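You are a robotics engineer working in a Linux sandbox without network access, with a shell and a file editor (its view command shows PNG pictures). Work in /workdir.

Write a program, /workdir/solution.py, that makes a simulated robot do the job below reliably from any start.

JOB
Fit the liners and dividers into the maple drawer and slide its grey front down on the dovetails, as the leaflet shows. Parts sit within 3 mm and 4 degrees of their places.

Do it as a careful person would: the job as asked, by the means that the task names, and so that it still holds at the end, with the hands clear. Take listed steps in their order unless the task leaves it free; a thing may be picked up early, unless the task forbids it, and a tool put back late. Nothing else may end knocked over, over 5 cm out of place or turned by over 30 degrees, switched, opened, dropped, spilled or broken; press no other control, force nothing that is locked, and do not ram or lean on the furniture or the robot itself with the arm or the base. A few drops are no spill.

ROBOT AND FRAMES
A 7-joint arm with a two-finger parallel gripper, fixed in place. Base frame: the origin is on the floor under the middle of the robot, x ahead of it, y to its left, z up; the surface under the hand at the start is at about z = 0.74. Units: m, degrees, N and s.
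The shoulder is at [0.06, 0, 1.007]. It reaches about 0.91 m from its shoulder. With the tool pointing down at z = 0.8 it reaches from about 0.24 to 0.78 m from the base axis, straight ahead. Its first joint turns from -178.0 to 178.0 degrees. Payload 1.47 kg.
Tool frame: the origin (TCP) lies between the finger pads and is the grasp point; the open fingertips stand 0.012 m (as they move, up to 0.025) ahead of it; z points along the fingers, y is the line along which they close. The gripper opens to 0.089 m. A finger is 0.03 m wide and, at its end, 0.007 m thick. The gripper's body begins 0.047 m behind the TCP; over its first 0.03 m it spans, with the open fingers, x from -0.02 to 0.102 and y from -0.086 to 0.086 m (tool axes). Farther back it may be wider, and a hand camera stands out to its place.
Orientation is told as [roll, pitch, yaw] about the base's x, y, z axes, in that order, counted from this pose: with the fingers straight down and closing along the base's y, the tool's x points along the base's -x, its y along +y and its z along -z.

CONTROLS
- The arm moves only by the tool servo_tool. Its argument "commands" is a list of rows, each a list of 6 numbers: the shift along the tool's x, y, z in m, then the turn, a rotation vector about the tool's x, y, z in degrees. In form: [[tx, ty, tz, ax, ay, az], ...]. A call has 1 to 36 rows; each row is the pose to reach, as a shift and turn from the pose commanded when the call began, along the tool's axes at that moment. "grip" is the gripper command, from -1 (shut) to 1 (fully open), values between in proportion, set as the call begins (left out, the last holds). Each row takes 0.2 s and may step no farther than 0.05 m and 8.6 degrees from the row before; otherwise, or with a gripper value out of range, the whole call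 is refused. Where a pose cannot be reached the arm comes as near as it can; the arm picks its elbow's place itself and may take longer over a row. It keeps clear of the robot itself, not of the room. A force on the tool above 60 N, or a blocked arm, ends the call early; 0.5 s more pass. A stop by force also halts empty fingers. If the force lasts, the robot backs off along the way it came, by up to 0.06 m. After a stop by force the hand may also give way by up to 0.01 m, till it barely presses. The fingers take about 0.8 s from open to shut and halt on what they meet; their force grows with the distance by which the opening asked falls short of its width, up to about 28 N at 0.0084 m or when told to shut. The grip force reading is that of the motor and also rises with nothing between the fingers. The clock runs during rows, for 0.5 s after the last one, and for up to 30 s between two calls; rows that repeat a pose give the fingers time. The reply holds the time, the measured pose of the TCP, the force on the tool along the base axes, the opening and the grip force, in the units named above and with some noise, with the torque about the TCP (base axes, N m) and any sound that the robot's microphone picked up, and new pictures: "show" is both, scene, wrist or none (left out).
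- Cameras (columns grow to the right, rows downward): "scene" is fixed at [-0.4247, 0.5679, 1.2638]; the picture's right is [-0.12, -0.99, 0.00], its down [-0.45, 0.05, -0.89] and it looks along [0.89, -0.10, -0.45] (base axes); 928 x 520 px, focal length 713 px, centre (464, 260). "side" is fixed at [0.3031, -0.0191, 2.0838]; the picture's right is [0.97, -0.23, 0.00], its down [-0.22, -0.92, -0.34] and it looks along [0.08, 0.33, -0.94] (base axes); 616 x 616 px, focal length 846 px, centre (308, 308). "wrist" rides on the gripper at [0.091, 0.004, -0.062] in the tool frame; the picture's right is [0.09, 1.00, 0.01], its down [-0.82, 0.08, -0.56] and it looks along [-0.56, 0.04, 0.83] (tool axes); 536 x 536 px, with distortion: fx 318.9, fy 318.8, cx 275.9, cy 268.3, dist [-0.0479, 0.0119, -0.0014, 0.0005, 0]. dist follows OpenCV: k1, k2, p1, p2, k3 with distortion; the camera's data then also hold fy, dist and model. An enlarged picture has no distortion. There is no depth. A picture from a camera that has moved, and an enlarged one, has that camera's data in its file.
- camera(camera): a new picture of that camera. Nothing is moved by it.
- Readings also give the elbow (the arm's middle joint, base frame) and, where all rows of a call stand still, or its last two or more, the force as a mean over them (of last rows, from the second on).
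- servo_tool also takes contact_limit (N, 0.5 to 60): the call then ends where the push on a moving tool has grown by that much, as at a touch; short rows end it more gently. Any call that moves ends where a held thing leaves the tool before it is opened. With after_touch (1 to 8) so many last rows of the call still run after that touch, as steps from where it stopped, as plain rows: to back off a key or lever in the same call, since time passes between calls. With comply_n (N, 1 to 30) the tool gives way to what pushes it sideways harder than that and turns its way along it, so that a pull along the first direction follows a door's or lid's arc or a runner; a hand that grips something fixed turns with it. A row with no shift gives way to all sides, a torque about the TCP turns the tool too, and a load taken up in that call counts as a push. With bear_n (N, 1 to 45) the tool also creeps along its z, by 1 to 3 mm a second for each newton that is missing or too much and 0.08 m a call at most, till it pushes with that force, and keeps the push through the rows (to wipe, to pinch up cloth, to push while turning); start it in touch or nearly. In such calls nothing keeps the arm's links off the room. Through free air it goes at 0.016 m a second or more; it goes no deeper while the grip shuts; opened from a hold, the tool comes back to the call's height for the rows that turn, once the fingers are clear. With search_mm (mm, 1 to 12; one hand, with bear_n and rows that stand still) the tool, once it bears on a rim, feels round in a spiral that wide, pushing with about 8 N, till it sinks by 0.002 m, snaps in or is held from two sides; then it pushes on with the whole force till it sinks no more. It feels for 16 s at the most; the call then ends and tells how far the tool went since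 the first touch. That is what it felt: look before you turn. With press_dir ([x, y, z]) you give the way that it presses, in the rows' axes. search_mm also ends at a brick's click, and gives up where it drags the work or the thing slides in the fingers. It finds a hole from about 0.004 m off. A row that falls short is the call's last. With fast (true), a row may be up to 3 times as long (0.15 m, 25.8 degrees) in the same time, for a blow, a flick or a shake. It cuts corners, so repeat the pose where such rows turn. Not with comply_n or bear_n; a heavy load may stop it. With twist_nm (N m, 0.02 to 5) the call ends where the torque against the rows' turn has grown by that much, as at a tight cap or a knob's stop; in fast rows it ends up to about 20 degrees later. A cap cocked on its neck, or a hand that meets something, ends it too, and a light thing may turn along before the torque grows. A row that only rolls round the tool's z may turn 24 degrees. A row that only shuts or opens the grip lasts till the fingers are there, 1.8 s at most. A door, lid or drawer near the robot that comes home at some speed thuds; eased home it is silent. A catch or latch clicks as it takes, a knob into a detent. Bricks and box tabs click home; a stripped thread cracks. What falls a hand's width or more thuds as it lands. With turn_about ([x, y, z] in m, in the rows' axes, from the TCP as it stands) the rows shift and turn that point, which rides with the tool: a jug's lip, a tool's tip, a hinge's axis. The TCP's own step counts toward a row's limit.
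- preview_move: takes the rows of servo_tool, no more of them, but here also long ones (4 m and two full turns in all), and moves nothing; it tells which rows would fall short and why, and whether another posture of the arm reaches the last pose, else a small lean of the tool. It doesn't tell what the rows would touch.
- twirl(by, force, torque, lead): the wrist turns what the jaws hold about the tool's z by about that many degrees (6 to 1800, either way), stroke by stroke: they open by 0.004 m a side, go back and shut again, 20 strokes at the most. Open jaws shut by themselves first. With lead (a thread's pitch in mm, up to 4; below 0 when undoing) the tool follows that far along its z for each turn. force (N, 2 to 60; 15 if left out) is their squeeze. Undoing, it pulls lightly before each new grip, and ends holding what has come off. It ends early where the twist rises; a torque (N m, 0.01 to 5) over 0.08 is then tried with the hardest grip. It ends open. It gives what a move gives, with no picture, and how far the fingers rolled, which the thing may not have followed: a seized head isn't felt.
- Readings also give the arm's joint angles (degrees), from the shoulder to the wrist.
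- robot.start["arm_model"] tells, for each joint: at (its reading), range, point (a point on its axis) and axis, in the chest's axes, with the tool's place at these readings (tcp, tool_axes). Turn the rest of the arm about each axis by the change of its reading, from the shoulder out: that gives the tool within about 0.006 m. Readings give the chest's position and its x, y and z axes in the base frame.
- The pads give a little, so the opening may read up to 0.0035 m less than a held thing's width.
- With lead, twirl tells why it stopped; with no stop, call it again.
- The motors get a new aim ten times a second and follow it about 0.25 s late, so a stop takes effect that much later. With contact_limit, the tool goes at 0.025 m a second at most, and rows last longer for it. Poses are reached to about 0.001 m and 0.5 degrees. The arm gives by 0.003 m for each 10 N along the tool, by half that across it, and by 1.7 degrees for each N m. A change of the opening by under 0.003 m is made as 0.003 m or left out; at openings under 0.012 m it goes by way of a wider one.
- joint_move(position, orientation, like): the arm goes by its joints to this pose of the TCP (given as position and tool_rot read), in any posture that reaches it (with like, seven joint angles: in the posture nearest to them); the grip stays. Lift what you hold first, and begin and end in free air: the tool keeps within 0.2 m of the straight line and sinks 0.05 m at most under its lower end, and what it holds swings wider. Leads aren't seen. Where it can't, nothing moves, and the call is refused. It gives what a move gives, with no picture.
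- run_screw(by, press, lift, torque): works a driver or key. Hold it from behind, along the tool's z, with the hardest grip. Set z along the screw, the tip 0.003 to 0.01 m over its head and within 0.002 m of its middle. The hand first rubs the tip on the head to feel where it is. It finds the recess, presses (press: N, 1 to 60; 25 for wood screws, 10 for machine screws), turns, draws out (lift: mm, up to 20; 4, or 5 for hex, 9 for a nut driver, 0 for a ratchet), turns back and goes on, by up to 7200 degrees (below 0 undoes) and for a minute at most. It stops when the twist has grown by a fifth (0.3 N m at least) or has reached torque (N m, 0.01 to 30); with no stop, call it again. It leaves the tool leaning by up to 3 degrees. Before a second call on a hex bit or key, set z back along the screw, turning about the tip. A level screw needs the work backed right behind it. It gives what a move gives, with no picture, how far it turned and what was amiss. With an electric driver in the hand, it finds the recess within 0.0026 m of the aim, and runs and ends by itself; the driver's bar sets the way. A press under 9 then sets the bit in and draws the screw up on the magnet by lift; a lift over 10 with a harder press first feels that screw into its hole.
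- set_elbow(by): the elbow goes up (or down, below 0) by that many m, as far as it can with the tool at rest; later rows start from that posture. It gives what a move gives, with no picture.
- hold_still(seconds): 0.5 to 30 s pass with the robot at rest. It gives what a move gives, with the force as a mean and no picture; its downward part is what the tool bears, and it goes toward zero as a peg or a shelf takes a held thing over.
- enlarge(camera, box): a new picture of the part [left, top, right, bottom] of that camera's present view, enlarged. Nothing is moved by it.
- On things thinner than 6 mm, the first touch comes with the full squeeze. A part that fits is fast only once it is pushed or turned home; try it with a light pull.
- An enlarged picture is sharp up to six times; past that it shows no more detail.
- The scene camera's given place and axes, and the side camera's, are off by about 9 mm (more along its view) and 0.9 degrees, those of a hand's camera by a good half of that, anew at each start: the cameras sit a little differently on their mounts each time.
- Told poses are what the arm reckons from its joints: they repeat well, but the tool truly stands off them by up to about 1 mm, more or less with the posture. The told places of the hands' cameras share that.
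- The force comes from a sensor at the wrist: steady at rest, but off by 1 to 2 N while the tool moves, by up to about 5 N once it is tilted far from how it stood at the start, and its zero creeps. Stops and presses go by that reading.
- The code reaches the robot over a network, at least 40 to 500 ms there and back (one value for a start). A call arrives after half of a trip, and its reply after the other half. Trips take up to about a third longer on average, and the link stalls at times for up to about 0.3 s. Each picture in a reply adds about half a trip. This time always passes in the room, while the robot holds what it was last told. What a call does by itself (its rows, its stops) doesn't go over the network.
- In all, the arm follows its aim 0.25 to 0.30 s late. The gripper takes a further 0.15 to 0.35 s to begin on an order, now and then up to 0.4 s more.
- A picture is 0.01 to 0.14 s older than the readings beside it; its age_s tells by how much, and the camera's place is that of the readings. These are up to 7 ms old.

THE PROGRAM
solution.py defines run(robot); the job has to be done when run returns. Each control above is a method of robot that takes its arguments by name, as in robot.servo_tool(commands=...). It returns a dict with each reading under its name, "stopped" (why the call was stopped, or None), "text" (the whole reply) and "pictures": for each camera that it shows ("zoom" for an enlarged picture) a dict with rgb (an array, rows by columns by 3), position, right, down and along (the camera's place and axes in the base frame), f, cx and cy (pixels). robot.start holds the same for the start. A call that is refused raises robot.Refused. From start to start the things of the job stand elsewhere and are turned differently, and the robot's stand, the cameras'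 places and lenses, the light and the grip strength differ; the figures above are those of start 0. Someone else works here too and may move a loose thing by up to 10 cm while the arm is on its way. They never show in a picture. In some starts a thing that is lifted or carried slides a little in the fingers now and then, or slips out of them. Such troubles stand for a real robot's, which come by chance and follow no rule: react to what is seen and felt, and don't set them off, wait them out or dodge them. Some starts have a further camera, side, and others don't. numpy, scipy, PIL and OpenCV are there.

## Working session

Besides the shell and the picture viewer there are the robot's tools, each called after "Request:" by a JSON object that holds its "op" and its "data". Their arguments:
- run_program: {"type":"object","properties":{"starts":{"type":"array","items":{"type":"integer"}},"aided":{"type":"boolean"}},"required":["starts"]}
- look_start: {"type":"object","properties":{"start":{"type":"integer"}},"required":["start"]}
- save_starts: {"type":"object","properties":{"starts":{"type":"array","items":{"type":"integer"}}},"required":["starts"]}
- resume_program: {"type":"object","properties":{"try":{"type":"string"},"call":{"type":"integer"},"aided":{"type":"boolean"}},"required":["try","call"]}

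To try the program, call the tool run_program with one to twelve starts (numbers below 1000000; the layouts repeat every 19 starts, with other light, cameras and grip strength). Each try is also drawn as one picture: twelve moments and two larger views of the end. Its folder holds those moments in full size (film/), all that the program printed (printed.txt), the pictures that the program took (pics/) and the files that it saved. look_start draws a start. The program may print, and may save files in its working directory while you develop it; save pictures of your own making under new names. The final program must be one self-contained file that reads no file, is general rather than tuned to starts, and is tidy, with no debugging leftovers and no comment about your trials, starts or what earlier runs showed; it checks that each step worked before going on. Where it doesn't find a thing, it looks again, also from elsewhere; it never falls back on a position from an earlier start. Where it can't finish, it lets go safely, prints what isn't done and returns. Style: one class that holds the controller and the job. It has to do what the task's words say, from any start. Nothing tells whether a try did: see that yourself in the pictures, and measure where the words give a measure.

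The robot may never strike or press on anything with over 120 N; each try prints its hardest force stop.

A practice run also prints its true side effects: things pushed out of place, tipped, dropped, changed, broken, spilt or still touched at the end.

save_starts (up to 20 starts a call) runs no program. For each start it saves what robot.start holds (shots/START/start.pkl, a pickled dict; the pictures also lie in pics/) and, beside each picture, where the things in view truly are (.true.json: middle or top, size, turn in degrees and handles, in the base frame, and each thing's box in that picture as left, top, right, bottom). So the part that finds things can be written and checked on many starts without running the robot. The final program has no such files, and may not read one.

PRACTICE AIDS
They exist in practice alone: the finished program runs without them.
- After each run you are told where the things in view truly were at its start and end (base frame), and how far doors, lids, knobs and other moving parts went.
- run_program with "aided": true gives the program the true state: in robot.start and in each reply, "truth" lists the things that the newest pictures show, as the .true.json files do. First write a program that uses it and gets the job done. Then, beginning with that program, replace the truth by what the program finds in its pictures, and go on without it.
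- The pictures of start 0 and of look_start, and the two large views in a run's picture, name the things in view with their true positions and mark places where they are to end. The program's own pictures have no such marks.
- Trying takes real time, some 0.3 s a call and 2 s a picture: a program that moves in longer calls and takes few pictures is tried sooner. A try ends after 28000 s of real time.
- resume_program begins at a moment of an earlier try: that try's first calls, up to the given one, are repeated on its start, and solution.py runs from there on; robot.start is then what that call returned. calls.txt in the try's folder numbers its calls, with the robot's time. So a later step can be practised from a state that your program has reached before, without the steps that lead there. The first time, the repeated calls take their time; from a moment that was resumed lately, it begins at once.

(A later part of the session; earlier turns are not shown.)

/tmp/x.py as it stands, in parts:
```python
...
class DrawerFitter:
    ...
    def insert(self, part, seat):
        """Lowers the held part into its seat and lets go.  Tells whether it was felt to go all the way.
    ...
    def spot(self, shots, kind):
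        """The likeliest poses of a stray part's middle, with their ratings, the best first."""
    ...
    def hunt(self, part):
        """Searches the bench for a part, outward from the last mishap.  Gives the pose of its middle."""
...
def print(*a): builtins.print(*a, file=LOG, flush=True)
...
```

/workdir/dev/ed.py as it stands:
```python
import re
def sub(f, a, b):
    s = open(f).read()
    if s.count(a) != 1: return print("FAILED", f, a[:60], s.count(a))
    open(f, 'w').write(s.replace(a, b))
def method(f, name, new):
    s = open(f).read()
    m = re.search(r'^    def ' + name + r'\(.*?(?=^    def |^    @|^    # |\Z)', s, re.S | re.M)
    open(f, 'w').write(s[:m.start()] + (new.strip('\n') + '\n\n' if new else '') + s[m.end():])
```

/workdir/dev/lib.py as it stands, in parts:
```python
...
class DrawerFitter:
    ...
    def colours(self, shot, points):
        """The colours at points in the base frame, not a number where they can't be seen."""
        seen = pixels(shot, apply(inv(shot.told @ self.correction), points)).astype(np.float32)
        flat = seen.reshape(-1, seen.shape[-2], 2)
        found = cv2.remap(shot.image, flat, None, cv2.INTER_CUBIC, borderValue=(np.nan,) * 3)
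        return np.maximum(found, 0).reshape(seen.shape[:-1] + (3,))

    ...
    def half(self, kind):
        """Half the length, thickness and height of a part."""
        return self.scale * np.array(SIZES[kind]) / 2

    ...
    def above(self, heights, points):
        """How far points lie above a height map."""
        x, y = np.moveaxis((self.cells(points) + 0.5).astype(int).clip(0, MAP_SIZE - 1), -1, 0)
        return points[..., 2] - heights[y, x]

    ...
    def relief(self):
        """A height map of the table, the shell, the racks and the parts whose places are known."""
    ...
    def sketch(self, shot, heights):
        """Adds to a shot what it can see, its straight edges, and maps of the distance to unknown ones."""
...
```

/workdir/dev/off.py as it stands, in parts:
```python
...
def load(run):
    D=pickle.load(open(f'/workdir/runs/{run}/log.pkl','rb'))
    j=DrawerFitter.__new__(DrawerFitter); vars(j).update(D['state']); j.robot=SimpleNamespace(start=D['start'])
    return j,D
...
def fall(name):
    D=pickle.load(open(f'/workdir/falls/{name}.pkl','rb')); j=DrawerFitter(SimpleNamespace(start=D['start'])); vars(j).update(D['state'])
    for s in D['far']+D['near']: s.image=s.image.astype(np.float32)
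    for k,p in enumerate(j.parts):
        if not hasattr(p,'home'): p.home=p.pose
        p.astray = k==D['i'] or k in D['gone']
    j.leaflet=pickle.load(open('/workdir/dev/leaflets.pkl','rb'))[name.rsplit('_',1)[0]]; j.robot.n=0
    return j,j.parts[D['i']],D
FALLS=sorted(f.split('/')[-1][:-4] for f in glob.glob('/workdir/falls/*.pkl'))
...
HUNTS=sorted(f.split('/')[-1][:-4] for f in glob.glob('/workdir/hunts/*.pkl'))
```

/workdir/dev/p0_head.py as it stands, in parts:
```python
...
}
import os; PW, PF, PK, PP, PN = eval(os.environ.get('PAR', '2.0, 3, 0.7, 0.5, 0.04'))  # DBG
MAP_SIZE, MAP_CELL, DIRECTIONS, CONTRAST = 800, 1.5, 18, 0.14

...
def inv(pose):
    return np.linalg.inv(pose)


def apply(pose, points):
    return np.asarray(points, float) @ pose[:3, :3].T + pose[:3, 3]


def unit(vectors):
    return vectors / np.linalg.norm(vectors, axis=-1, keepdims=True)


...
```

```bash
cd /workdir/dev && cat p5_stray.py p6_run.py
```

```text
    # Finding a part that has gone astray

    def place(self, part):
        return part.pose if part.seat is None else self.shell @ part.seat

    def cells(self, points):
        """Where points lie on a height map."""
        return (points[..., :2] - self.bench[:2, 3]) / MAP_CELL + MAP_SIZE / 2

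    def above(self, heights, points):
        """How far points lie above a height map."""
        x, y = np.moveaxis((self.cells(points) + 0.5).astype(int).clip(0, MAP_SIZE - 1), -1, 0)
        return points[..., 2] - heights[y, x]

    def slot(self, part):
        """The frame on the floor of a part's slot, in the middle of its rack."""
        mates = [(inv(part.home) @ other.home)[:2, 3] for other in self.parts if other.kind in BOARDS]
        middle = np.median([x for x, _ in sorted(mates, key=lambda mate: abs(mate[1]))[:4]])
        return part.home @ shift(middle, 0, -2 * self.half(part.kind)[2])

    def relief(self):
        """A height map of the table, the shell, the racks and the parts whose places are known."""
        blocks = [(self.shell, block) for block in SHELL_BLOCKS]
        for part in self.parts:
            slot = self.slot(part)
            blocks += [(slot, block) for block in RACK_BLOCKS.get(part.kind, RACK_BLOCKS["board"])]
            if not part.astray:
                blocks.append((self.place(part), (0, SIZES[part.kind][0] / 2, 0, SIZES[part.kind][1] / 2, 0)))
        tops = [apply(frame, self.scale * np.array([(x0, y0, z), (x1, y0, z), (x1, y1, z), (x0, y1, z)]) * mirror)
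                for frame, (x0, x1, y0, y1, z) in blocks for mirror in product((1, -1), (1, -1), (1,))]
        depth, width, height = LEAFLET
        tops += [apply(self.leaflet, sides(rectangle(depth * (1.2 - share), width / 2), height * share)[:, 0] + (1.2 * depth, 0, 0))
                 for share in np.linspace(0, 1, 60)]
        heights = np.full((MAP_SIZE, MAP_SIZE), self.shell[2, 3] - SHELL_HEIGHT * self.scale, np.float32)
        for top in sorted(tops, key=lambda top: top[0, 2]):
            cv2.fillConvexPoly(heights, np.round(self.cells(top)).astype(np.int32), top[0, 2])
        return heights

    def known_edges(self, shot):
        """The pieces of edge that the shell and the parts whose places are known may show in a shot."""
        parts = [(part.kind, self.place(part)) for part in self.parts if not part.astray]
        bodies = [(self.shell, prism(rim_edges(), HEIGHT + SUNK))]
        bodies += [(pose, prism(outline(kind), SIZES[kind][2])) for kind, pose in parts]
        pieces = np.concatenate([apply(pose, chop(edges, 16, 0) * self.scale) for pose, edges in bodies])
        return pieces[~self.screened(shot, pieces.mean(axis=1), parts, -1)]

    @staticmethod
    def straight_edges(shot):
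        """The ends of the clear straight edges in a picture, the longest first."""
        layers = (255 * (np.nan_to_num(shot.image) / 255) ** 0.6).astype(np.uint8)
        detector = cv2.createLineSegmentDetector(cv2.LSD_REFINE_STD, 0.8, 0.8, 0.8)
        found = [detector.detect(np.ascontiguousarray(layers[..., k]))[0] for k in (0, 2)]
        ends = np.concatenate([[np.eye(2)]] + [lines.reshape(-1, 2, 2) for lines in found if lines is not None])
        along = ends[:, 1:] - ends[:, :1]
        length = np.linalg.norm(along[:, 0], axis=1)
        spots = ends[:, :1] + np.linspace(0, 1, 9)[:, None] * along
        across = 2 * along[..., ::-1] * (1, -1) / length[:, None, None]
        left, right = (cv2.remap(shot.image, np.float32(spots + side), None, cv2.INTER_LINEAR).mean(axis=1) + 20
                       for side in (across, -across))
        x, y = ends.mean(axis=1).astype(int).clip(0, shot.size - 1).T
        clear = shot.valid[y, x] & (np.abs(np.log(left / right)).max(axis=1) > CONTRAST) & (length > 7)
        return ends[clear][np.argsort(-length[clear])]

    def sketch(self, shot, heights):
        """Adds to a shot what it can see, its straight edges, and maps of the distance to unknown ones."""
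        shot.camera = shot.told @ self.correction
        shot.horizon = self.horizon(heights, shot.camera[:3, 3])
        shot.valid = cv2.erode(np.uint8(np.isfinite(shot.image[..., 0])), np.ones((7, 7)), borderValue=0) > 0
        ends, known = self.straight_edges(shot), pixels(shot, apply(inv(shot.camera), self.known_edges(shot)))
        pixel = (shot.camera[2, 3] - self.shell[2, 3]) / shot.focal[0]
        found, shot.known = np.zeros((2, DIRECTIONS, *shot.valid.shape), np.uint8)
        for layers, lines, width in ((found, ends, 1), (shot.known, known, int(PW / pixel) + 1)):
            for (a, b), k in product(lines, (0, 1)):
                layer = layers[int(heading(b - a) % 180 * DIRECTIONS / 180 + k) % DIRECTIONS]
                cv2.line(layer, *np.round([a, b]).astype(int).tolist(), 1, width)
        shot.gaps = np.float16([pixel * cv2.distanceTransform(layer, cv2.DIST_L2, 3).clip(0, 99)
                                for layer in np.uint8(found <= shot.known)])
        shot.lines = self.rays(shot, ends[:400]) @ shot.camera[:3, :3].T

    @staticmethod
    def rays(shot, spots):
        """The rays, in the camera's frame, through spots of its picture."""
        flat = ((spots - shot.centre) / shot.focal).reshape(-1, 1, 2)
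        flat = cv2.undistortPoints(flat, np.eye(3), shot.dist).reshape(spots.shape)
        return np.concatenate([flat, np.ones_like(flat[..., :1])], axis=-1)

    def support(self, shots, pieces, blur, facing=lambda eye: 1.0):
        """In what share of the sketched shots each piece of edge shows, and in what share it should."""
        total, count, middle, along = 0.0, 0.0, pieces.mean(axis=-2), unit(pieces[..., 1, :] - pieces[..., 0, :])
        for shot in shots:
            eye, ends = shot.camera[:3, 3], pixels(shot, apply(inv(shot.camera), pieces))
            x, y = np.moveaxis((ends.mean(axis=-2) + 0.5).astype(int).clip(0, shot.size - 1), -1, 0)
            angle = heading(np.moveaxis(ends[..., 1, :] - ends[..., 0, :], -1, 0))
            spot = np.round(angle * DIRECTIONS / 180).astype(int) % DIRECTIONS, y, x
            broadside = np.minimum(PF * (1 - (along * unit(middle - eye)).sum(axis=-1) ** 2), 1)
            due = facing(eye) * broadside * (self.above(shot.horizon, middle) > 0) * (1 - PK * shot.known[spot])
            total = total + due * shot.valid[y, x] * np.exp(-0.5 * (np.float32(shot.gaps[spot]) / blur) ** 2)
            count = count + due * np.maximum(shot.valid[y, x], 0.2)
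        return total / len(shots), count / len(shots)

    def horizon(self, heights, eye):
        """The map of the lowest heights that can be seen from a place and are clear of known things."""
        heights = cv2.dilate(heights, np.ones((3, 3))) + 2
        lowest = heights
        for share in np.arange(0.01, 0.3, 0.01):
            matrix = np.c_[(1 - share) * np.eye(2), share * self.cells(eye)]
            nearer = cv2.warpAffine(heights, matrix, heights.shape, flags=cv2.WARP_INVERSE_MAP)
            lowest = np.maximum(lowest, (nearer - share * eye[2]) / (1 - share))
        return lowest.astype(np.float32)

    def strange_lines(self, shots, longest):
        """Straight edges in space that belong to nothing known, the clearest first."""
        lines = [np.empty((0, 2, 3))]
        for a, b in combinations(shots, 2):
            eye, normals = a.camera[:3, 3], np.cross(b.lines[:, 0], b.lines[:, 1])
            depth = (normals @ (b.camera[:3, 3] - eye)) / (a.lines @ normals.T + 1e-12)
            ends = eye + np.moveaxis(depth, 2, 0)[..., None] * a.lines
            length = np.linalg.norm(ends[:, :, 1] - ends[:, :, 0], axis=-1)
            sight = ends.mean(axis=2) - b.camera[:3, 3]
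            between = (np.cross(b.lines[:, :1], sight) * np.cross(sight, b.lines[:, 1:])).sum(axis=-1) > 0
            low = (np.abs(ends[..., 2] - self.shell[2, 3]) < SHELL_HEIGHT + 5).all(axis=-1)
            lines.append(ends[between & low & (length > 20) & (length < longest + 5)])
        lines = np.concatenate(lines)
        points = lines[:, :1] + np.linspace(0, 1, 7)[:, None] * (lines[:, 1:] - lines[:, :1])
        total, count = self.support(shots, np.stack([points[:, :-1], points[:, 1:]], axis=2), 0.8)
        scores = total.sum(axis=1) / (count.sum(axis=1) + 2) * np.linalg.norm(lines[:, 1] - lines[:, 0], axis=1) ** 0.1
        return lines[best_apart(scores, lines.mean(axis=1), 6, 60)]

    def evidence(self, shots, kind, poses, pieces, blur):
        """The support for pieces of edge on a part, for each pose of its middle, and where the pieces then lie."""
        middle = pieces.mean(axis=1)
        outward = np.sign(middle) * (np.abs(middle) > self.half(kind) - 0.01)
        turns, places = poses[:, :3, :3], poses[:, None, :3, 3]

        def facing(eye):
            """An edge between two faces that are both in sight counts for less."""
            return np.array([0, 1, 0.4])[(((eye - places) @ turns - middle) * outward > 0).sum(axis=-1)]

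        placed = (pieces.reshape(-1, 3) @ turns.transpose(0, 2, 1) + places).reshape(len(poses), -1, 2, 3)
        return *self.support(shots, placed, blur, facing), placed.mean(axis=2)

    def rate(self, shots, heights, kind, poses, blur):
        """How well the shots bear out all four sides of a part, for each of these poses of its middle."""
        pieces, half = wire_frame(kind) * self.scale, self.half(kind)
        total, count, points = self.evidence(shots, kind, poses, pieces, blur)
        rims = np.transpose([way * pieces[..., axis].mean(axis=1) > half[axis] - 0.01
                             for axis, way in product((0, 2), (1, -1))])
        rims = rims / rims.sum(axis=0)
        shares = (total @ rims + PP * PN) / (count @ rims + PN)
        clear = self.above(heights, points)
        buried, afloat = (clear < -3).mean(axis=1), np.clip(clear.min(axis=1) - 6, 0, 20)
        return np.exp(np.log(shares).mean(axis=1)) - 2 * buried - 0.02 * afloat

    def polish(self, shots, heights, kind, pose, blurs):
        """Improves a pose of a part's middle by rounds of trials.  Gives its rating and the pose."""
        rng, length = np.random.default_rng(0), SIZES[kind][0]
        spread = np.diag([length / 40, 0.6, 0.6, 2, 80 / length, 80 / length]) ** 2 * blurs[0] ** 2
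        for blur in blurs:
            steps = rng.multivariate_normal(np.zeros(6), spread, 100)
            scores = self.rate(shots, heights, kind, pose @ np.array([twist(step) for step in steps]), blur)
            best = steps[np.argsort(-scores)[:12]]
            pose, spread = pose @ twist(best.mean(axis=0)), (spread + best.T @ best / len(best)) / 2
        return self.rate(shots, heights, kind, pose[None], blurs[-1])[0], pose

    def spot(self, shots, kind):
        """The likeliest poses of a stray part's middle, with their ratings, the best first."""
        heights = self.relief()
        for shot in shots:
            self.sketch(shot, heights)
        heights = cv2.erode(heights, np.ones((5, 5)))
        x, y, z = self.half(kind)
        rolls = np.array([turn(x=roll) @ shift(0, side, z) for roll in range(0, 360, 6) for side in (y, -y)])
        guesses = []
        for a, b in self.strange_lines(shots, 2 * x):
            length = np.linalg.norm(b - a)
            frame = shift(*(a + b) / 2) @ turn(z=heading(b - a)) @ turn(y=np.degrees(np.arcsin((a - b)[2] / length)))
            poses = np.concatenate([frame @ shift(share * (x - length / 2)) @ rolls for share in np.linspace(-1, 1, 3 + int((2 * x - length) / 25))])
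            scores = self.rate(shots, heights, kind, poses, 2.0)
            guesses.append((scores.max(), poses[scores.argmax()]))
        guesses.sort(key=lambda guess: -guess[0])
        guesses = [self.polish(shots, heights, kind, pose, np.geomspace(2.5, 0.8, 12)) for _, pose in guesses[:20]]
        guesses.sort(key=lambda guess: -guess[0])
        guesses += [self.polish(shots, heights, kind, pose @ turn(y=quarter), np.geomspace(2, 0.8, 20))
                    for _, pose in guesses[:3] for quarter in ((0, 90) if x < 2 * z else (0,))]
        return sorted(guesses, key=lambda guess: -guess[0])

    def right_way_up(self, shots, kind, pose):
        """The pose of a divider's middle, turned over if its notches show on the wrong edge."""
        if kind not in NOTCHES:
            return pose
        places, edge = NOTCHES[kind]
        _, y, z = self.half(kind) * (1, 1, edge)
        cuts = self.scale * np.add.outer(places, (-GROOVE / 2, GROOVE / 2)).ravel()
        lines = np.concatenate([sides([(y, 0), (y, z), (-y, z), (-y, 0)], x)[:3, :, [2, 0, 1]] for x in cuts])
        poses = np.array([pose, pose @ turn(x=180)])
        total, count, _ = self.evidence(shots, kind, poses, chop(lines, 12, 1), 1.0)
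        print(' way up', (total - 0.4 * count).sum(axis=1))  # DBG
        return poses[(total - 0.4 * count).sum(axis=1).argmax()]

    def examine(self, kind, pose):
        """Looks closely from all round at a part whose middle is at about this pose.  Gives rating and pose."""
        shots = self.views(level(pose), AROUND, (self.half(kind)[0] + 25, 50))[1::2]
        score, pose = (self.spot(shots, kind) + [(0.0, pose)])[0]
        print(' examine', round(score, 2), untwist(inv(self.bench) @ pose), 'call', self.robot.n)  # DBG
        return score, self.right_way_up(shots, kind, pose)

    def hunt(self, part):
        """Searches the bench for a part, outward from the last mishap.  Gives the pose of its middle."""
        first = (inv(self.bench) @ self.last_seen)[:2, 3]
        others = sorted(product((-90, 90), range(-450, 451, 180)), key=lambda spot: np.linalg.norm(spot - first))
        for x, y in [first] + others:
            guesses = self.spot(self.views(self.bench @ shift(x, y, -20), AROUND, (125, 125)), part.kind)
            guesses = [guess for guess in guesses if guess[0] > 0.45]
            places = np.array([pose[:3, 3] for _, pose in guesses])
            for k in best_apart(np.array([score for score, _ in guesses]), places, 40, 2):
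                print(' guess', (round(x), round(y)), round(guesses[k][0], 2), untwist(inv(self.bench) @ guesses[k][1]))  # DBG
                score, pose = self.examine(part.kind, guesses[k][1])
                if score > 0.66:
                    self.last_seen = pose
                    return pose
        raise LookupError(f"a {part.kind} has fallen and was not found")

    # Standing a stray part up again

    def free_slots(self, part):
        """The empty slots for boards in which the hand has room, the nearest to a part's own first."""
        slots = [self.slot(other) for other in self.parts
                 if other.kind in BOARDS and (other is part or other.seat is not None)]
        loose = [other.pose for other in self.parts if other is not part and other.seat is None]
        slots = [slot for slot in slots
                 if not self.crowded(slot) and all(abs((inv(slot) @ pose)[1, 3]) > 15 for pose in loose)]
        return sorted(slots, key=lambda slot: np.linalg.norm((slot - part.home)[:3, 3]))

    def stands(self, part):
        """Poses of a part's middle on the racks: upright ones, ones on its end, and flat ones."""
        x, y, z = self.half(part.kind)
        short = part.kind == "short divider"
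        posts, post_height = ((0,), 0) if short else ((-62, 62), POST)
        upright = [shift(z=z) @ turn(x=tip) for tip in ((0,) if part.kind in NOTCHES else (0, 180))]
        on_end = [shift(post * self.scale, 0, x) @ turn(y=tip) for post in posts for tip in (90, -90)]
        flat = [shift(z=y + post_height * self.scale) @ turn(x=tip) for tip in (90, -90)]
        floors = [slot @ turn(z=way) for slot in self.free_slots(part)[:4]
                  for way in range(0, 360, 45 if short else 180)]
        return [[floor @ pose for floor in floors for pose in poses] for poses in (upright, on_end, flat)]

    def has_room(self, heights, tool, opening):
        """Whether the hand, opened this far, is clear of all that is known on its way in to a pose."""
        return all(self.above(heights, apply(tool @ shift(z=-back), hand(round(opening)))).min() > 0
                   for back in (0, BACK / 2, BACK))

    def in_reach(self, tool):
        """Whether the arm can come down to a pose in one easy posture."""
        poses = tool, shift(z=60) @ tool @ shift(z=-BACK), self.overhead(tool, HIGH)
        joints, awkward = zip(*(self.posture(pose) for pose in poses))
        return (max(awkward) < 40 and awkward[0] < 15 and np.ptp(joints, axis=0).max() < 130
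                and not any(self.near_leaflet(pose) for pose in poses))

    def holds(self, heights, kind, middle):
        """Ways to take a part at this pose: cost, the tool's pose on its middle, and the width held."""
        half, found = self.half(kind), []
        pad = np.array(list(product(np.arange(-14, 15, 2.0), [0], np.arange(-14, 22.1, 1.5))))
        corners = wire_frame(kind).reshape(-1, 3) * self.scale
        for frame, angle, way in product((turn(), turn(x=90), turn(y=90) @ turn(x=90)), range(0, 360, 15), (0, 180)):
            facing = frame @ turn(y=angle) @ turn(z=way)
            x, y, z = np.abs(half @ frame[:3, :3])
            if 2 * y > 60 or tilt(middle @ facing) > 56 or not self.in_reach(middle @ facing):
                continue
            for along in np.linspace(-x, x, 7 + int(x / 10)):
                spots = apply(frame, [(along, 0, deep) for deep in np.arange(-z - 12, z + 12)]) - 22 * facing[:3, 2]
                area = 3.0 * (np.abs(spots[:, None] + apply(facing, pad)) < half).all(axis=2).sum(axis=1)
                costs = 1000 / (area + 1) + (along / 25) ** 2 + (tilt(middle @ facing) / 25) ** 2
                wood = (corners - spots[:, None]) @ facing[:3, :3]
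                for low, high in BODY_BOXES:
                    costs += 100 * ((wood > np.subtract(low, 8)) & (wood < np.add(high, 8))).all(axis=2).any(axis=1)
                options = ((costs[k], shift(*spots[k]) @ facing, 2 * y) for k in np.argsort(costs) if costs[k] < 35)
                found += islice((option for option in options if self.has_room(heights, middle @ option[1], 2 * y + 6)), 1)
        return found

    def transfers(self, heights, kind, middle, goals):
        """Yields the goals to which a part can be carried, the easiest first, each with a hold and its width."""
        options = [(cost + (tilt(goal @ hold) / 25) ** 2, k, hold, width)
                   for cost, hold, width in self.holds(heights, kind, middle) for k, goal in enumerate(goals)
                   if tilt(goal @ hold) < 80]
        served = set()
        for _, k, hold, width in sorted(options, key=lambda option: option[0]):
            if (k not in served and self.has_room(heights, shift(z=-4) @ goals[k] @ hold, width + 8)
                    and self.in_reach(goals[k] @ hold) and self.in_reach(middle @ hold)):
                served.add(k)
                yield goals[k], hold, width

    def plans(self, heights, kind, middle, stages):
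        """Yields lists of transfers that take a part to a goal of each stage in turn."""
        for first in islice(self.transfers(heights, kind, middle, stages[0]), 12):
            for rest in self.plans(heights, kind, first[0], stages[1:]) if stages[1:] else [[]]:
                yield [first] + rest

    def plan_rescue(self, heights, part, middle):
        """The fewest transfers that stand a part upright, if there are any."""
        upright, on_end, flat = self.stands(part)
        routes = [upright], [on_end, upright], [flat, upright], [flat, on_end, upright]
        return next((plan for stages in routes for plan in self.plans(heights, part.kind, middle, stages)), None)

    def nudge(self, heights, kind, middle, attempt):
        """Presses the shut fingers on a part that they can't get round, and draws it toward open ground."""
        wood = apply(middle, list(product(*(np.linspace(-h, h, int(h)) for h in self.half(kind)))))
        slopes = cv2.GaussianBlur(heights, (0, 0), 20 / MAP_CELL)
        ways = sorted((turn(z=way) for way in range(0, 360, 30)),
                      key=lambda way: -self.above(slopes, wood + NUDGE * way[:3, 0]).mean())
        for way, out, roll in product(ways[attempt:], range(0, 36, 2), (0, 180, 90, 270)):
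            tool = shift(*middle[:3, 3]) @ way @ shift(out) @ turn(z=roll) @ TOOL_DOWN
            x, y, z = apply(inv(tool), wood).T
            under, draw = z[(np.abs(x) < 11) & (np.abs(y) < 3)], shift(*(NUDGE * way[:3, 0]))
            tool = tool @ shift(z=under.min(initial=99) + 2 - FINGERTIP)
            if all(self.has_room(heights, pose, 0) and self.in_reach(pose) for pose in (tool, draw @ tool)):
                break
        else:
            raise RuntimeError(f"a {kind} lies where the fingers can't get at it")
        print(' nudge', round(heading((inv(self.bench) @ way)[:3, 0])), out, roll, 'call', self.robot.n)  # DBG
        self.travel(shift(z=40) @ tool, HIGH, grip=-0.97)
        if self.lower(tool[2, 3] - 5, self.poise(self.aim), 2, 1.5):
            self.move(draw @ self.aim, step=3, rest=0, bear_n=4, contact_limit=10)
            self.aim = self.tool
        self.move(shift(z=50) @ self.aim)

    def transfer(self, heights, middle, goal, hold, width):
        """Carries a part from one pose of its middle to another."""
        tool = middle @ hold
        spare = next((gap for gap in (36, 20, 12) if self.has_room(heights, tool, width + gap)), 6)
        self.travel(shift(z=40) @ tool @ shift(z=-BACK), HIGH, grip=grip(width + spare))
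        self.move(tool @ shift(z=-BACK), tool, step=2.5, rest=0, contact_limit=3)
        short = (inv(self.aim) @ tool)[2, 3]
        print(' approach', round(tilt(tool)), round(tilt(goal @ hold)), spare, round(width), 'short', round(short, 1), self.joints, 'call', self.robot.n)  # DBG
        if np.linalg.norm((self.aim - tool)[:3, 3]) > 4:
            self.move(self.aim @ shift(z=short - BACK))
            raise RuntimeError("something lay in the fingers' way")
        self.feel(self.aim @ shift(z=-1.5 * bool(self.reply["stopped"])))
        self.clasp(middle, width)
        self.move(shift(z=55) @ self.aim, step=4)
        try:
            self.set_down(goal, HIGH)
        finally:
            if self.held is not None:
                self.set_down(middle, HIGH)

    def retrieve(self, part):
        """Finds a part that has gone astray and, if it has fallen, stands it on a rack again."""
        if self.locate(part):
            return
        if part.kind == "front":
            raise RuntimeError("the front does not stand in its rack")
        self.set_grip(THICK)
        heights = cv2.dilate(self.relief(), np.ones((3, 3))) + 0.5
        for attempt in range(4):
            middle = self.hunt(part)
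            plan = self.plan_rescue(heights, part, middle)
            if plan:
                break
            self.nudge(heights, part.kind, middle, attempt)
        else:
            raise RuntimeError(f"a {part.kind} lies where the fingers can't get round it")
        for goal, hold, width in plan:
            self.transfer(heights, middle, goal, hold, width)
            middle = goal
        part.pose, part.ways = level(middle) @ shift(z=self.half(part.kind)[2]), (0, 180)
        if not self.locate(part):
            raise RuntimeError("it did not stand where it was put")

    # The job

    def planned_seat(self, step):
        """The pose in the shell's frame that a step of the leaflet gives its part."""
        kind, x, y, yaw = step
        top = SIZES["front"][2] - SHELL_HEIGHT if kind == "front" else -SUNK
        return shift(*(self.scale * np.array([x, y, top]))) @ turn(z=yaw)

    def steps_left(self):
        return [step for step in STEPS if all(part.step != step for part in self.fitted())]

    def clearance(self, pose, edges):
        """How far an outline at this pose stays from the boards' racks and from the leaflet."""
        points = apply(pose, chop(edges, 5, 0)[:, 0] * self.scale)
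        plate = self.scale * np.array(RACK_BLOCKS["board"][0])[[1, 3]]
        gaps = [(np.abs(apply(inv(self.slot(part)), points)[:, :2]) - plate).max(axis=1).min()
                for part in self.parts if part.kind in BOARDS]
        return min(*gaps, 4 - apply(inv(self.leaflet), points)[:, 0].max())

    def make_room(self):
        """Slides the empty shell a little, by one of its walls, if the front would come down on a rack."""
        front = self.planned_seat(STEPS[-1])
        print('room', self.clearance(self.shell @ front, outline("front")))  # DBG
        if self.clearance(self.shell @ front, outline("front")) > 4:
            return

        def merit(offset):
            shell = self.shell @ offset
            gap = min(self.clearance(shell @ front, outline("front")), self.clearance(shell, rim_edges()) + 3, 8)
            return 5 * gap - np.linalg.norm(untwist(offset) * (1, 1, 1, 3, 3, 3))

        offset = max((shift(x, y) @ turn(z=yaw / 2) for x, y, yaw in product(range(-20, 21, 4), repeat=3)), key=merit)
        heights = cv2.dilate(self.relief(), np.ones((3, 3)))
        holds = [turn(z=side) @ shift(0, (wall - WALL / 2) * self.scale) @ turn(z=way) @ TOOL_DOWN
                 for side, wall in zip(range(0, 360, 90), 2 * (SHELL_Y, SHELL_X)) for way in (0, 180)]
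        tool = min((self.shell @ hold for hold in holds),
                   key=lambda pose: self.posture(pose)[1] + 1000 * (not self.has_room(heights, pose, WALL + 10)))
        print(' slide', untwist(offset), untwist(inv(self.bench) @ tool)[:3])  # DBG
        self.travel(shift(z=45) @ tool, grip=grip(WALL + 10))
        self.lower(tool[2, 3], self.poise(self.aim), 2, 3)
        self.clasp(self.shell, WALL * self.scale)
        self.shell = self.shell @ offset
        self.move(self.shell @ inv(self.held), step=1, rest=0, contact_limit=12)
        print(' slid', self.reply['stopped'], self.wrench)  # DBG
        self.let_go()
        self.watch_shell()

    def assemble(self):
        """Works through the leaflet.  After a setback, it puts things in order and starts the step afresh."""
        setbacks, part = 0, None
        while steps := self.steps_left():
            try:
                if self.held is not None:
                    self.put_back(part)
                if setbacks:
                    self.inspect()
                for part in self.parts:
                    if part.astray:
                        self.retrieve(part)
                if not self.fitted():
                    self.make_room()
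                part, hold, planned = self.choose(steps[0][0], self.planned_seat(steps[0]))
                part.step = steps[0]
                self.install(part, hold, planned)
                self.confirm([part] if steps[1:] else self.parts)
                setbacks = 0
            except RuntimeError:
                print(' SETBACK', sys.exc_info()[1], apply(inv(self.bench), self.tool[:3, 3]), self.reply['time'], 'call', self.robot.n)  # DBG
                setbacks += 1
                if setbacks == 8:
                    raise

    def retire(self):
        """Sets down whatever is still held, and takes the hand clear."""
        if self.held is not None:
            self.lower(self.shell[2, 3] - SHELL_HEIGHT * self.scale, self.feel(self.aim), 3.5, 3)
            self.let_go()
        if self.shell is not None:
            self.rise()

    def run(self):
        try:
            self.survey()
            self.assemble()
        except (RuntimeError, LookupError, self.robot.Refused) as error:
            print(traceback.format_exc()[-600:])  # DBG
            print(f"Stopped: {error}.")
            print("Not fitted:", ", ".join(step[0] for step in self.steps_left()))
        with suppress(RuntimeError, self.robot.Refused):
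            self.retire()
```

```bash
cd /workdir/dev && cat off.py t_all.py build.sh tail_run.py tail_drop.py spy.py; cat /tmp/ts.sh; cat t_plan.py t_hunt.py
```

```text
import sys,time,glob; sys.path.insert(0,'/workdir/dev')
from util import *
from lib import *
from mont import mont
np.set_printoptions(precision=2,suppress=True,linewidth=200)
def load(run):
    D=pickle.load(open(f'/workdir/runs/{run}/log.pkl','rb'))
    j=DrawerFitter.__new__(DrawerFitter); vars(j).update(D['state']); j.robot=SimpleNamespace(start=D['start'])
    return j,D
def shots(j,D,tag,kind=('wrist','zoom')):
    out=[]
    for t,n,k,r in D['log']:
        if r and 'position' in r: j.read(r)
        if t==tag and r: out+=[j.develop(p) for c,p in r.get('pictures',{}).items() if c in kind]
    return out
def u8(a,g=1): return (255*(np.nan_to_num(a).clip(0,255)/255)**g).astype('uint8')
def truth_pose(t,s):
    P=shift(t['centre'][0]*1000,t['centre'][1]*1000,t['foot_top_z'][1]*1000)@turn(z=t['yaw'])
    if 'shell' in t['name']: P=P@shift(0,4.4*s)
    if 'front' in t['name']: P=P@shift(0,13.6*s)
    return P
def load2(run):
    f=open(f'/workdir/runs/{run}/log.pkl','rb'); st=pickle.load(f); L=[]
    while True:
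        try: L.append(pickle.load(f))
        except Exception: break
    return st,L
def at(st,L,n):
    """controller as it stood after call n"""
    j=DrawerFitter(SimpleNamespace(start=st)); vars(j).update(L[min(n+1,len(L)-1)][4]); return j
def pic(st,L,n):
    j=at(st,L,n); return j.develop(list(L[n][3]['pictures'].values())[0])
def calls(L,a=0,b=None):
    for n,(t,c,k,r,s) in list(enumerate(L))[a:b]:
        if r and 'position' in r: print(n,t.replace('/rows','').replace('fit/',''),len(k.get('commands',[])),'t',r['time'],'z',round(r['position'][2]*1000,1),'o',round(r['opening']*1000,1),'g',r['grasp_force'],'F',r.get('mean force',r['contact_force']),(r['stopped'] or '')[:90],r.get('sound',''))
        else: print(n,t,c)
def draw(j,shot,items,up=1,g=0.8):
    im=u8(shot.image,g); im=cv2.resize(im,None,fx=up,fy=up,interpolation=cv2.INTER_CUBIC)
    for edges,col in items:
        for a,b in chop(edges,2.0,0):
            p=(pixels(shot,apply(inv(shot.told@j.correction),a))+0.5)*up-0.5
            if np.abs(p).max()<5000: cv2.circle(im,tuple(np.round(p*16).astype(int).tolist()),12,col,-1,cv2.LINE_AA,4)
    return im
def fall(name):
    D=pickle.load(open(f'/workdir/falls/{name}.pkl','rb')); j=DrawerFitter(SimpleNamespace(start=D['start'])); vars(j).update(D['state'])
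    for s in D['far']+D['near']: s.image=s.image.astype(np.float32)
    for k,p in enumerate(j.parts):
        if not hasattr(p,'home'): p.home=p.pose
        p.astray = k==D['i'] or k in D['gone']
    j.leaflet=pickle.load(open('/workdir/dev/leaflets.pkl','rb'))[name.rsplit('_',1)[0]]; j.robot.n=0
    return j,j.parts[D['i']],D
FALLS=sorted(f.split('/')[-1][:-4] for f in glob.glob('/workdir/falls/*.pkl'))
def state(name):
    s0,s=pickle.load(open(f'/workdir/states/{name}.pkl','rb')); j=DrawerFitter(SimpleNamespace(start=s0)); vars(j).update(s); j.robot.n=0
    for p in j.parts:
        if not hasattr(p,'home'): p.home=p.pose; p.astray=False
    if getattr(j,'leaflet',None) is None: j.leaflet=pickle.load(open('/workdir/dev/leaflets.pkl','rb')).get(name.replace('start',''))
    return j
STATES=sorted((f.split('/')[-1][:-4] for f in glob.glob('/workdir/states/*.pkl')),key=lambda n:int(n.split('start')[1])%19)
def head(run,n):
    f=open(f'/workdir/runs/{run}/log.pkl','rb'); st=pickle.load(f); return st,[pickle.load(f) for _ in range(n)]
def hunt(name):
    D=pickle.load(open(f'/workdir/hunts/{name}.pkl','rb')); j=DrawerFitter(SimpleNamespace(start=D['start'])); vars(j).update(D['state']); j.robot.n=0
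    for s in D['shots']: s.image=s.image.astype(np.float32)
    return j,j.parts[D['i']],D,D['shots'] if D['kind']=='far' else D['shots'][1::2]
HUNTS=sorted(f.split('/')[-1][:-4] for f in glob.glob('/workdir/hunts/*.pkl'))
import sys,re; sys.path.insert(0,'/workdir/dev')
from off import *
from multiprocessing import Pool
def one(f):
    if f in FALLS: j,p,D=fall(f); S=D['near'][1::2]
    else: j,p,D,S=hunt(f)
    t=D['truth'] or dict(centre=[0,0,0],tilt=-1); c=np.array(t['centre'])*1000
    G=j.spot(S,p.kind); err=[np.linalg.norm(g[1][:3,3]-c) for g in G]
    return f,max([g[0] for g,e in zip(G,err) if e<5]+[0]),max([g[0] for g,e in zip(G,err) if 5<=e<15]+[0]),max([g[0] for g,e in zip(G,err) if e>=15]+[0])
if __name__=='__main__':
    R=Pool(2).map(one,FALLS+[h for h in HUNTS if 'near' in h],1)
    print('true',np.sort([r[1] for r in R if r[1]>0])[:16]); print('phantom',np.sort([r[3] for r in R])[::-1][:12]); print('wrong',[(r[0],*np.round(r[1:],2).tolist()) for r in R if max(r[1:3])>0 and r[1]<max(r[2:])])
#!/bin/bash
cd /workdir; cat dev/p[0-9]_*.py dev/spy.py dev/$1 > ${2:-solution.py}; cat dev/p[0-9]_*.py > dev/lib.py


def run(robot):
    spy = Spy(robot); j = spy.j = DrawerFitter(spy)
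    j.run()
    print('END', spy.n, j.reply['time'], len(j.fitted()))
    builtins.print('END', spy.n, j.reply['time'], len(j.fitted()))


def run(robot):
    spy = Spy(robot); j = spy.j = DrawerFitter(spy)
    rng = np.random.default_rng(int(robot.start['pictures']['wrist']['rgb'].sum()) + SEED)
    todo = set(rng.choice(12, NDROP, replace=False).tolist())
    insert = j.insert

    def dropper(part, seat):
        k = len(j.fitted())
        if k not in todo: return insert(part, seat)
        todo.discard(k)
        mode = rng.choice(['start', 'start', 'start', 'mid', 'mid', 'seat'])
        j.rise()
        goal = j.shell @ seat @ inv(j.held); d = (goal - j.aim)[:3, 3] * (1, 1, 0); u = d / np.linalg.norm(d)
        if mode == 'seat':
            j.travel(shift(*rng.normal(size=2), rng.uniform(60, 130)) @ goal); j.held = None; j.set_grip(22)
        else:
            if mode == 'mid': j.move(shift(*(d * rng.uniform(0.2, 0.8))) @ j.aim @ turn(z=rng.uniform(-25, 25)))
            v, w = rng.uniform(10, 30), rng.uniform(-4, 4); j.held = None
            j.rows([shift(*(u * v * k)) @ j.aim @ turn(z=w * k) for k in range(1, 6)], grip=grip(22))
        j.rows([j.aim], grip=-1)
        print('DROP', k, part.kind, mode, 'call', spy.n)
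        raise RuntimeError("it slipped out of the fingers")
    j.insert = dropper
    j.run()
    print('END', spy.n, j.reply['time'], len(j.fitted()))
    builtins.print('END', spy.n, j.reply['time'], len(j.fitted()))

SEED, NDROP = 0, 2


import sys, pickle, time, os, builtins, traceback, copy
LOG = open('log.txt', 'w')
def print(*a): builtins.print(*a, file=LOG, flush=True)
np.set_printoptions(precision=2, suppress=True, linewidth=200)
def STATE(j): return copy.deepcopy({k: v for k, v in vars(j).items() if k not in ('robot', 'reply', 'lens', 'mounts')})
class Spy:
    def __init__(s, r): s._r = r; s.start = r.start; s.Refused = r.Refused; s.log = []; s.j = None; s.out = open('log.pkl', 'wb'); pickle.dump(r.start, s.out); s.n = 0
    def __getattr__(s, n):
        def f(**k):
            tag = '/'.join(fr.name for fr in traceback.extract_stack()[:-1] if hasattr(DrawerFitter, fr.name))
            st = STATE(s.j) if s.j else None
            try: r = getattr(s._r, n)(**k)
            except s.Refused as e:
                print('REFUSED', tag, n, str(e)[:150]); pickle.dump((tag, n, k, None, st), s.out); s.n += 1; raise
            pickle.dump((tag, n, k, r, st), s.out); s.out.flush(); s.n += 1
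            return r
        return f
cd /workdir; dev/build.sh tail_run.py /tmp/x.py
export OMP_NUM_THREADS=1; (python3 dev/${2:-t_spot.py} $1 0 > /tmp/o0 2>&1 & python3 dev/${2:-t_spot.py} $1 1 > /tmp/o1 2>&1; wait); grep -q Traceback /tmp/o0 /tmp/o1 && tail -n 5 /tmp/o0 /tmp/o1 || sort /tmp/o0 /tmp/o1
import sys,os; sys.path.insert(0,'/workdir/dev')
from off import *
import lib
for f in FALLS[int(sys.argv[2])::2]:
    j,p,D=fall(f); t=D['truth']; c=np.array(t['centre'])*1000; W=[]
    lib.print=lambda *a: W.append(a[1])
    S=D['near'][1::2]
    if sys.argv[1]=='new' or not os.path.exists(f'/tmp/pose_{f}.npy'):
        G=j.spot(S,p.kind); np.save(f'/tmp/pose_{f}.npy',j.right_way_up(S,p.kind,G[0][1]))
    M=np.load(f'/tmp/pose_{f}.npy'); t0=time.time()
    H=cv2.dilate(j.relief(), np.ones((3, 3))) + 0.5
    plan=j.plan_rescue(H,p,M); out=[]; m=M
    for goal,hold,w in plan: out.append('w%.0f x%.0f %.0f>%.0f'%(w,hold[0,3],tilt(m@hold),tilt(goal@hold))); m=goal
    print(f,p.kind[:5],'tilt',t['tilt'],round(180-tilt(M)),*W,'holds',len(j.holds(H,p.kind,M)),out,'%.1fs'%(time.time()-t0),flush=True)
import sys,re; sys.path.insert(0,'/workdir/dev')
from off import *
for f in [h for h in HUNTS if re.search(sys.argv[1],h)][int(sys.argv[2])::2]:
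    j,p,D,S=hunt(f); t=D['truth'] or dict(centre=[0,0,0],tilt=-1); c=np.array(t['centre'])*1000; t0=time.time()
    G=j.spot(S,p.kind)
    err=[np.linalg.norm(g[1][:3,3]-c) for g in G]
    good=[(round(g[0],2),round(e,1),round(np.degrees(np.arccos(abs(g[1][2,2]))))) for g,e in zip(G,err) if e<6]; bad=[(round(g[0],2),*(inv(j.bench)@g[1])[:3,3].round()) for g,e in zip(G,err) if e>=6]
    print(f,p.kind[:5],'tilt',t['tilt'],'good',*np.ravel(good[:1]),len(good),'bad',*np.ravel(bad[:1]),flush=True)
```

```bash
cd /workdir/dev && ./build.sh tail_run.py /tmp/x.py && cat > t_cache.py <<'E'
import sys,re; sys.path.insert(0,'/workdir/dev')
from off import *
from multiprocessing import Pool
def case(f):
    if f in FALLS: j,p,D=fall(f); S=D['near'][1::2]
    else: j,p,D,S=hunt(f)
    t=D['truth'] or dict(centre=[0,0,0],tilt=-1); c=np.array(t['centre'])*1000
    return j,p,D,S,c
def one(f):
    j,p,D,S,c=case(f)
    G=j.spot(S,p.kind)
    return f,[(g[0],g[1],np.linalg.norm(g[1][:3,3]-c)) for g in G]
if __name__=='__main__':
    R=Pool(2).map(one,FALLS+[h for h in HUNTS if 'near' in h],1)
    pickle.dump(dict(R),open('/workdir/cands.pkl','wb'))
E
export OMP_NUM_THREADS=1; time PAR="2,3,0.7,0.5,0.1" python3 t_cache.py; python3 - <<'E'
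import pickle,numpy as np
R=pickle.load(open('/workdir/cands.pkl','rb'))
print(len(R))
for f,G in R.items():
    print(f,'%.2f'%max([g[0] for g in G if g[2]<5]+[0]),'%.2f'%max([g[0] for g in G if g[2]>=15]+[0]),end=' | ')
E
```

```text
41
013_21_0 0.64 0.47 | 013_24_0 0.85 0.51 | 014_19_0 0.73 0.64 | 014_19_1 0.72 0.48 | 014_19_2 0.76 0.00 | 014_22_0 0.70 0.52 | 014_22_1 0.84 0.00 | 014_22_2 0.85 0.40 | 014_25_0 0.78 0.45 | 014_26_0 0.79 0.50 | 014_27_0 0.80 0.55 | 014_27_1 0.69 0.52 | 014_27_2 0.65 0.52 | 014_28_0 0.73 0.42 | 014_28_1 0.75 0.43 | 014_30_0 0.63 0.49 | 014_30_1 0.70 0.48 | 014_30_2 0.86 0.51 | 014_35_0 0.77 0.49 | 014_35_1 0.72 0.45 | 014_35_2 0.85 0.46 | 014_36_0 0.83 0.51 | 014_36_1 0.79 0.48 | 014_36_2 0.00 0.43 | 014_37_0 0.66 0.49 | 014_8_0 0.86 0.44 | 014_9_0 0.00 0.62 | 016_3_0149_near 0.65 0.57 | 016_3_0572_near 0.86 0.48 | 016_4_0331_near 0.00 0.56 | 016_4_0343_near 0.00 0.61 | 016_4_0378_near 0.00 0.56 | 016_4_0414_near 0.00 0.56 | 016_4_0459_near 0.00 0.55 | 016_4_0471_near 0.00 0.58 | 016_4_0496_near 0.00 0.56 | 016_4_0508_near 0.00 0.59 | 016_4_0533_near 0.00 0.50 | 016_4_0545_near 0.00 0.53 | 016_4_0570_near 0.85 0.45 | 016_4_0606_near 0.85 0.49 | 
real	2m15.287s
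user	4m20.652s
sys	0m1.654s
```

```bash
cd /workdir/dev && cat > t_plain.py <<'E'
import sys,re; sys.path.insert(0,'/workdir/dev')
from t_cache import *
R=pickle.load(open('/workdir/cands.pkl','rb'))
def plain(self,shots,kind,pose,T=0.14):
    x,y,z=self.half(kind); out=[]
    tot=cnt=0; totx=cntx=0
    for shot in shots:
        eye=apply(inv(pose),shot.camera[:3,3])
        u,w=np.meshgrid(np.linspace(4-x,x-4,14),np.linspace(4-z,z-4,14))
        pts=apply(pose,np.dstack([u,0*u+np.sign(eye[1])*y,w]))
        col=np.log(self.colours(shot,pts)+20); col[self.above(shot.horizon,pts)<0]=np.nan
        wgt=abs(unit(eye)[1])**2
        d=np.abs(np.diff(col,axis=0)).max(axis=2); tot+=wgt*(d>T).sum(); cnt+=wgt*np.isfinite(d).sum()
        d=np.abs(np.diff(col,axis=1)).max(axis=2); totx+=wgt*(d>T).sum(); cntx+=wgt*np.isfinite(d).sum()
    return tot/(cnt+5),totx/(cntx+5),cnt
def one(f):
    j,p,D,S,c=case(f); H=j.relief()
    for s in S: j.sketch(s,H); s.image=cv2.GaussianBlur(s.image,(5,5),1.0)
    G=R[f]; out=[]
    for g in G:
        if g[0]>0.45: out.append((f,p.kind[:5],g[2],g[0],*plain(j,S,p.kind,g[1])))
    return out
if __name__=='__main__':
    O=Pool(2).map(one,list(R),1)
    pickle.dump(O,open('/tmp/plain.pkl','wb'))
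    for o in O:
        t=[r for r in o if r[2]<5][:1]; b=[r for r in o if r[2]>15][:2]
        if o: print(o[0][0],o[0][1],'T',*[np.array(r[3:]) for r in t],'P',*[np.array(r[3:]) for r in b])
E
export OMP_NUM_THREADS=1; time PAR="2,3,0.7,0.5,0.1" python3 t_plain.py | sed 's/  */ /g'
```

```text
013_21_0 short T [ 0.64 0.07 0. 39.3 ] P [ 0.47 0.15 0.08 26.76] [ 0.47 0.13 0.07 24.89]
013_24_0 long T [ 0.85 0.12 0.29 156.8 ] P [ 0.51 0.13 0.49 84.45] [ 0.51 0.16 0.46 132.5 ]
014_19_0 long T [ 0.73 0.14 0.35 597.53] P [ 0.64 0.12 0.53 427.23] [ 0.64 0.12 0.5 429.2 ]
014_19_1 cross T [ 0.72 0.15 0.48 379.76] P [ 0.48 0.15 0.46 354.28]
014_19_2 short T [ 0.76 0.09 0.01 633.17] P
014_22_0 long T [ 0.7 0.12 0.27 53.24] P [ 0.52 0.13 0.4 49.54] [ 0.52 0.14 0.4 49.55]
014_22_1 cross T [ 0.84 0.2 0.44 359.6 ] P
014_22_2 short T [ 0.85 0.18 0.04 636.65] P
014_25_0 short T [ 0.78 0.1 0.06 627.6 ] P
014_26_0 side T [ 0.79 0.29 0.57 276.95] P [ 0.5 0.24 0.52 251.15]
014_27_0 long T [ 0.8 0.11 0.31 636.94] P [ 0.55 0.08 0.43 528.42] [ 0.55 0.08 0.46 525.15]
014_27_1 cross T [ 0.69 0.12 0.36 607.71] P [ 0.52 0.11 0.38 557.76] [ 0.51 0.11 0.38 557.86]
014_27_2 short T [ 0.65 0.21 0.08 49.49] P [ 0.52 0.12 0.1 431.89] [ 0.51 0.13 0.1 442.98]
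014_28_0 cross T [ 0.73 0.07 0.22 49.04] P
014_28_1 short T [ 0.75 0.12 0.04 467.18] P
014_30_0 long T [ 0.63 0.17 0.36 618.78] P [ 0.49 0.17 0.47 515.81] [ 0.47 0.16 0.48 450.6 ]
014_30_1 cross T [ 0.7 0.08 0.32 613.67] P [ 0.48 0.21 0.52 519.48] [ 0.47 0.19 0.55 583.6 ]
014_30_2 short T [ 0.86 0.15 0.01 529.42] P [ 0.51 0.38 0.09 42.53] [ 0.5 0.35 0.09 43.62]
014_35_0 long T [ 0.77 0.08 0.3 52.87] P [ 0.49 0.12 0.44 47.42]
014_35_1 cross T [ 0.72 0.13 0.32 39.86] P
014_35_2 short T [ 0.85 0.08 0. 621.59] P [ 0.46 0.26 0.14 46.59] [ 0.46 0.22 0.13 47.76]
014_36_0 long T [ 0.83 0.02 0.13 619.17] P [ 0.51 0.03 0.3 532.61] [ 0.51 0.03 0.29 533.37]
014_36_1 cross T [ 0.79 0.1 0.29 631.37] P [ 0.48 0.09 0.37 521.01] [ 0.48 0.1 0.37 520.35]
014_37_0 side T [ 0.66 0.13 0.35 48. ] P [ 0.49 0.42 0.56 283. ] [ 0.48 0.42 0.59 296.72]
014_8_0 short T [ 0.86 0.03 0.04 632.37] P
014_9_0 short T P [ 0.62 0.15 0.38 515.04] [ 0.55 0.21 0.2 248.29]
016_3_0149_near side T [ 0.65 0.25 0.33 59.45] P [ 0.57 0.61 0.33 211.32] [ 0.56 0.62 0.33 203.73]
016_3_0572_near short T [ 0.86 0.04 0.05 529.19] P [0.48 0.13 0.11 5.66]
016_4_0331_near short T P [ 0.56 0.21 0.18 318.8 ] [ 0.54 0.25 0.23 301.58]
016_4_0343_near short T P [ 0.61 0.09 0.05 217.93] [ 0.59 0.09 0.07 221.01]
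016_4_0378_near short T P [ 0.56 0.21 0.2 256.6 ] [ 0.54 0.16 0.3 298.24]
016_4_0414_near short T P [ 0.56 0.06 0.15 178.74] [ 0.56 0.08 0.16 177.17]
016_4_0459_near short T P [ 0.55 0.12 0.12 232.92] [ 0.55 0.12 0.15 261.99]
016_4_0471_near short T P [ 0.58 0.21 0.25 242.13] [ 0.55 0.16 0.26 279.49]
016_4_0496_near short T P [ 0.56 0.17 0.2 401.98] [ 0.54 0.2 0.13 236.47]
016_4_0508_near short T P [ 0.59 0.1 0.07 156.03] [ 0.55 0.14 0.11 323.62]
016_4_0533_near short T P [0.5 0.26 0.06 8.61] [ 0.45 0.12 0.24 164.02]
016_4_0545_near short T P [0.53 0.01 0.01 0.18] [0.53 0.01 0.01 0.18]
016_4_0570_near short T [ 0.85 0.03 0.01 627.85] P [ 0.45 0.14 0.06 23.43]
016_4_0606_near short T [ 0.85 0.02 0.01 627.42] P [ 0.49 0.08 0.25 33.47] [ 0.48 0.41 0.43 27.11]
real	0m19.013s
user	0m34.306s
sys	0m1.740s
```

```bash
cd /workdir/dev && cat t_spot.py; cat > /tmp/e1.py <<'E'
from ed import *
sub('p0_head.py','''import os; PW, PF, PK, PP, PN = eval(os.environ.get('PAR', '2.0, 3, 0.7, 0.5, 0.04'))  # DBG\n''','')
sub('p5_stray.py','int(PW / pixel)','int(2 / pixel)')
sub('p5_stray.py','np.minimum(PF * (','np.minimum(3 * (')
sub('p5_stray.py','(1 - PK * shot','(1 - 0.7 * shot')
sub('p5_stray.py','(total @ rims + PP * PN) / (count @ rims + PN)','(total @ rims + 0.05) / (count @ rims + 0.1)')
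E
python3 /tmp/e1.py 2>&1 || PYTHONPATH=. python3 /tmp/e1.py; time bash /tmp/ts.sh far
```

```text
import sys; sys.path.insert(0,'/workdir/dev')
from off import *
for f in FALLS[int(sys.argv[2])::2]:
    j,p,D=fall(f); t=D['truth']; c=np.array(t['centre'])*1000; t0=time.time()
    S={'far':D['far'],'near':D['near'][1::2],'wide':D['near'][::2]}[sys.argv[1]]
    G=j.spot(S,p.kind)
    err=[np.linalg.norm(g[1][:3,3]-c) for g in G]
    good=[(round(g[0],2),round(e,1),round(np.degrees(np.arccos(abs(g[1][2,2]))))) for g,e in zip(G,err) if e<6]; bad=[(round(g[0],2),round(e)) for g,e in zip(G,err) if e>=6]
    print(f,p.kind[:5],len(D['gone']),'tilt',t['tilt'],'OK ' if err[0]<6 else 'BAD','good',*np.ravel(good[:1]),len(good),'bad',*np.ravel(bad[:1]),'%.1fs'%(time.time()-t0),flush=True)
Traceback (most recent call last):
  File "/tmp/e1.py", line 1, in <module>
    from ed import *
ModuleNotFoundError: No module named 'ed'
013_21_0 short 0 tilt 0 BAD good 0 bad 0.48 55.0 6.8s
013_24_0 long  0 tilt 25 OK  good 0.67 1.2 24.0 17 bad 0.44 257.0 12.3s
014_19_0 long  0 tilt 90 OK  good 0.6 3.4 86.0 8 bad 0.58 9.0 11.9s
014_19_1 cross 1 tilt 55 BAD good 0.46 2.2 54.0 6 bad 0.5 228.0 12.6s
014_19_2 short 2 tilt 90 OK  good 0.59 2.3 85.0 2 bad 0.5 382.0 6.8s
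014_22_0 long  0 tilt 3 OK  good 0.58 0.7 2.0 11 bad 0.4 241.0 11.3s
014_22_1 cross 1 tilt 49 OK  good 0.62 0.5 51.0 15 bad 0.4 166.0 13.0s
014_22_2 short 2 tilt 90 OK  good 0.61 1.9 90.0 6 bad 0.54 176.0 6.6s
014_25_0 short 0 tilt 90 BAD good 0 bad 0.5 273.0 6.7s
014_26_0 side  0 tilt 139 OK  good 0.52 1.2 41.0 6 bad 0.5 262.0 12.0s
014_27_0 long  0 tilt 90 OK  good 0.56 1.6 87.0 11 bad 0.38 92.0 11.5s
014_27_1 cross 1 tilt 78 OK  good 0.53 4.2 77.0 13 bad 0.4 56.0 11.8s
014_27_2 short 2 tilt 0 BAD good 0 bad 0.49 289.0 6.6s
014_28_0 cross 0 tilt 4 OK  good 0.44 3.9 5.0 2 bad 0.39 244.0 10.7s
014_28_1 short 1 tilt 90 BAD good 0 bad 0.42 210.0 6.3s
014_30_0 long  0 tilt 90 OK  good 0.55 2.1 80.0 6 bad 0.44 348.0 11.1s
014_30_1 cross 1 tilt 80 OK  good 0.49 2.7 78.0 9 bad 0.45 260.0 11.6s
014_30_2 short 2 tilt 66 BAD good 0.48 3.1 65.0 10 bad 0.52 8.0 6.4s
014_35_0 long  0 tilt 0 OK  good 0.66 2.7 1.0 13 bad 0.41 233.0 12.0s
014_35_1 cross 1 tilt 0 OK  good 0.67 3.1 1.0 11 bad 0.41 125.0 12.3s
014_35_2 short 2 tilt 82 OK  good 0.64 2.8 83.0 14 bad 0.51 209.0 6.7s
014_36_0 long  0 tilt 100 OK  good 0.65 0.7 79.0 9 bad 0.42 241.0 11.5s
014_36_1 cross 1 tilt 90 OK  good 0.61 1.7 88.0 6 bad 0.48 204.0 11.9s
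014_36_2 short 2 tilt 91 BAD good 0 bad 0.54 282.0 6.6s
014_37_0 side  0 tilt 0 OK  good 0.54 1.1 1.0 14 bad 0.44 7.0 12.2s
014_8_0 short 0 tilt 90 BAD good 0.55 1.3 89.0 9 bad 0.58 312.0 6.5s
014_9_0 short 0 tilt 0 BAD good 0 bad 0.44 294.0 6.3s
real	2m12.710s
user	4m19.997s
sys	0m1.188s
```

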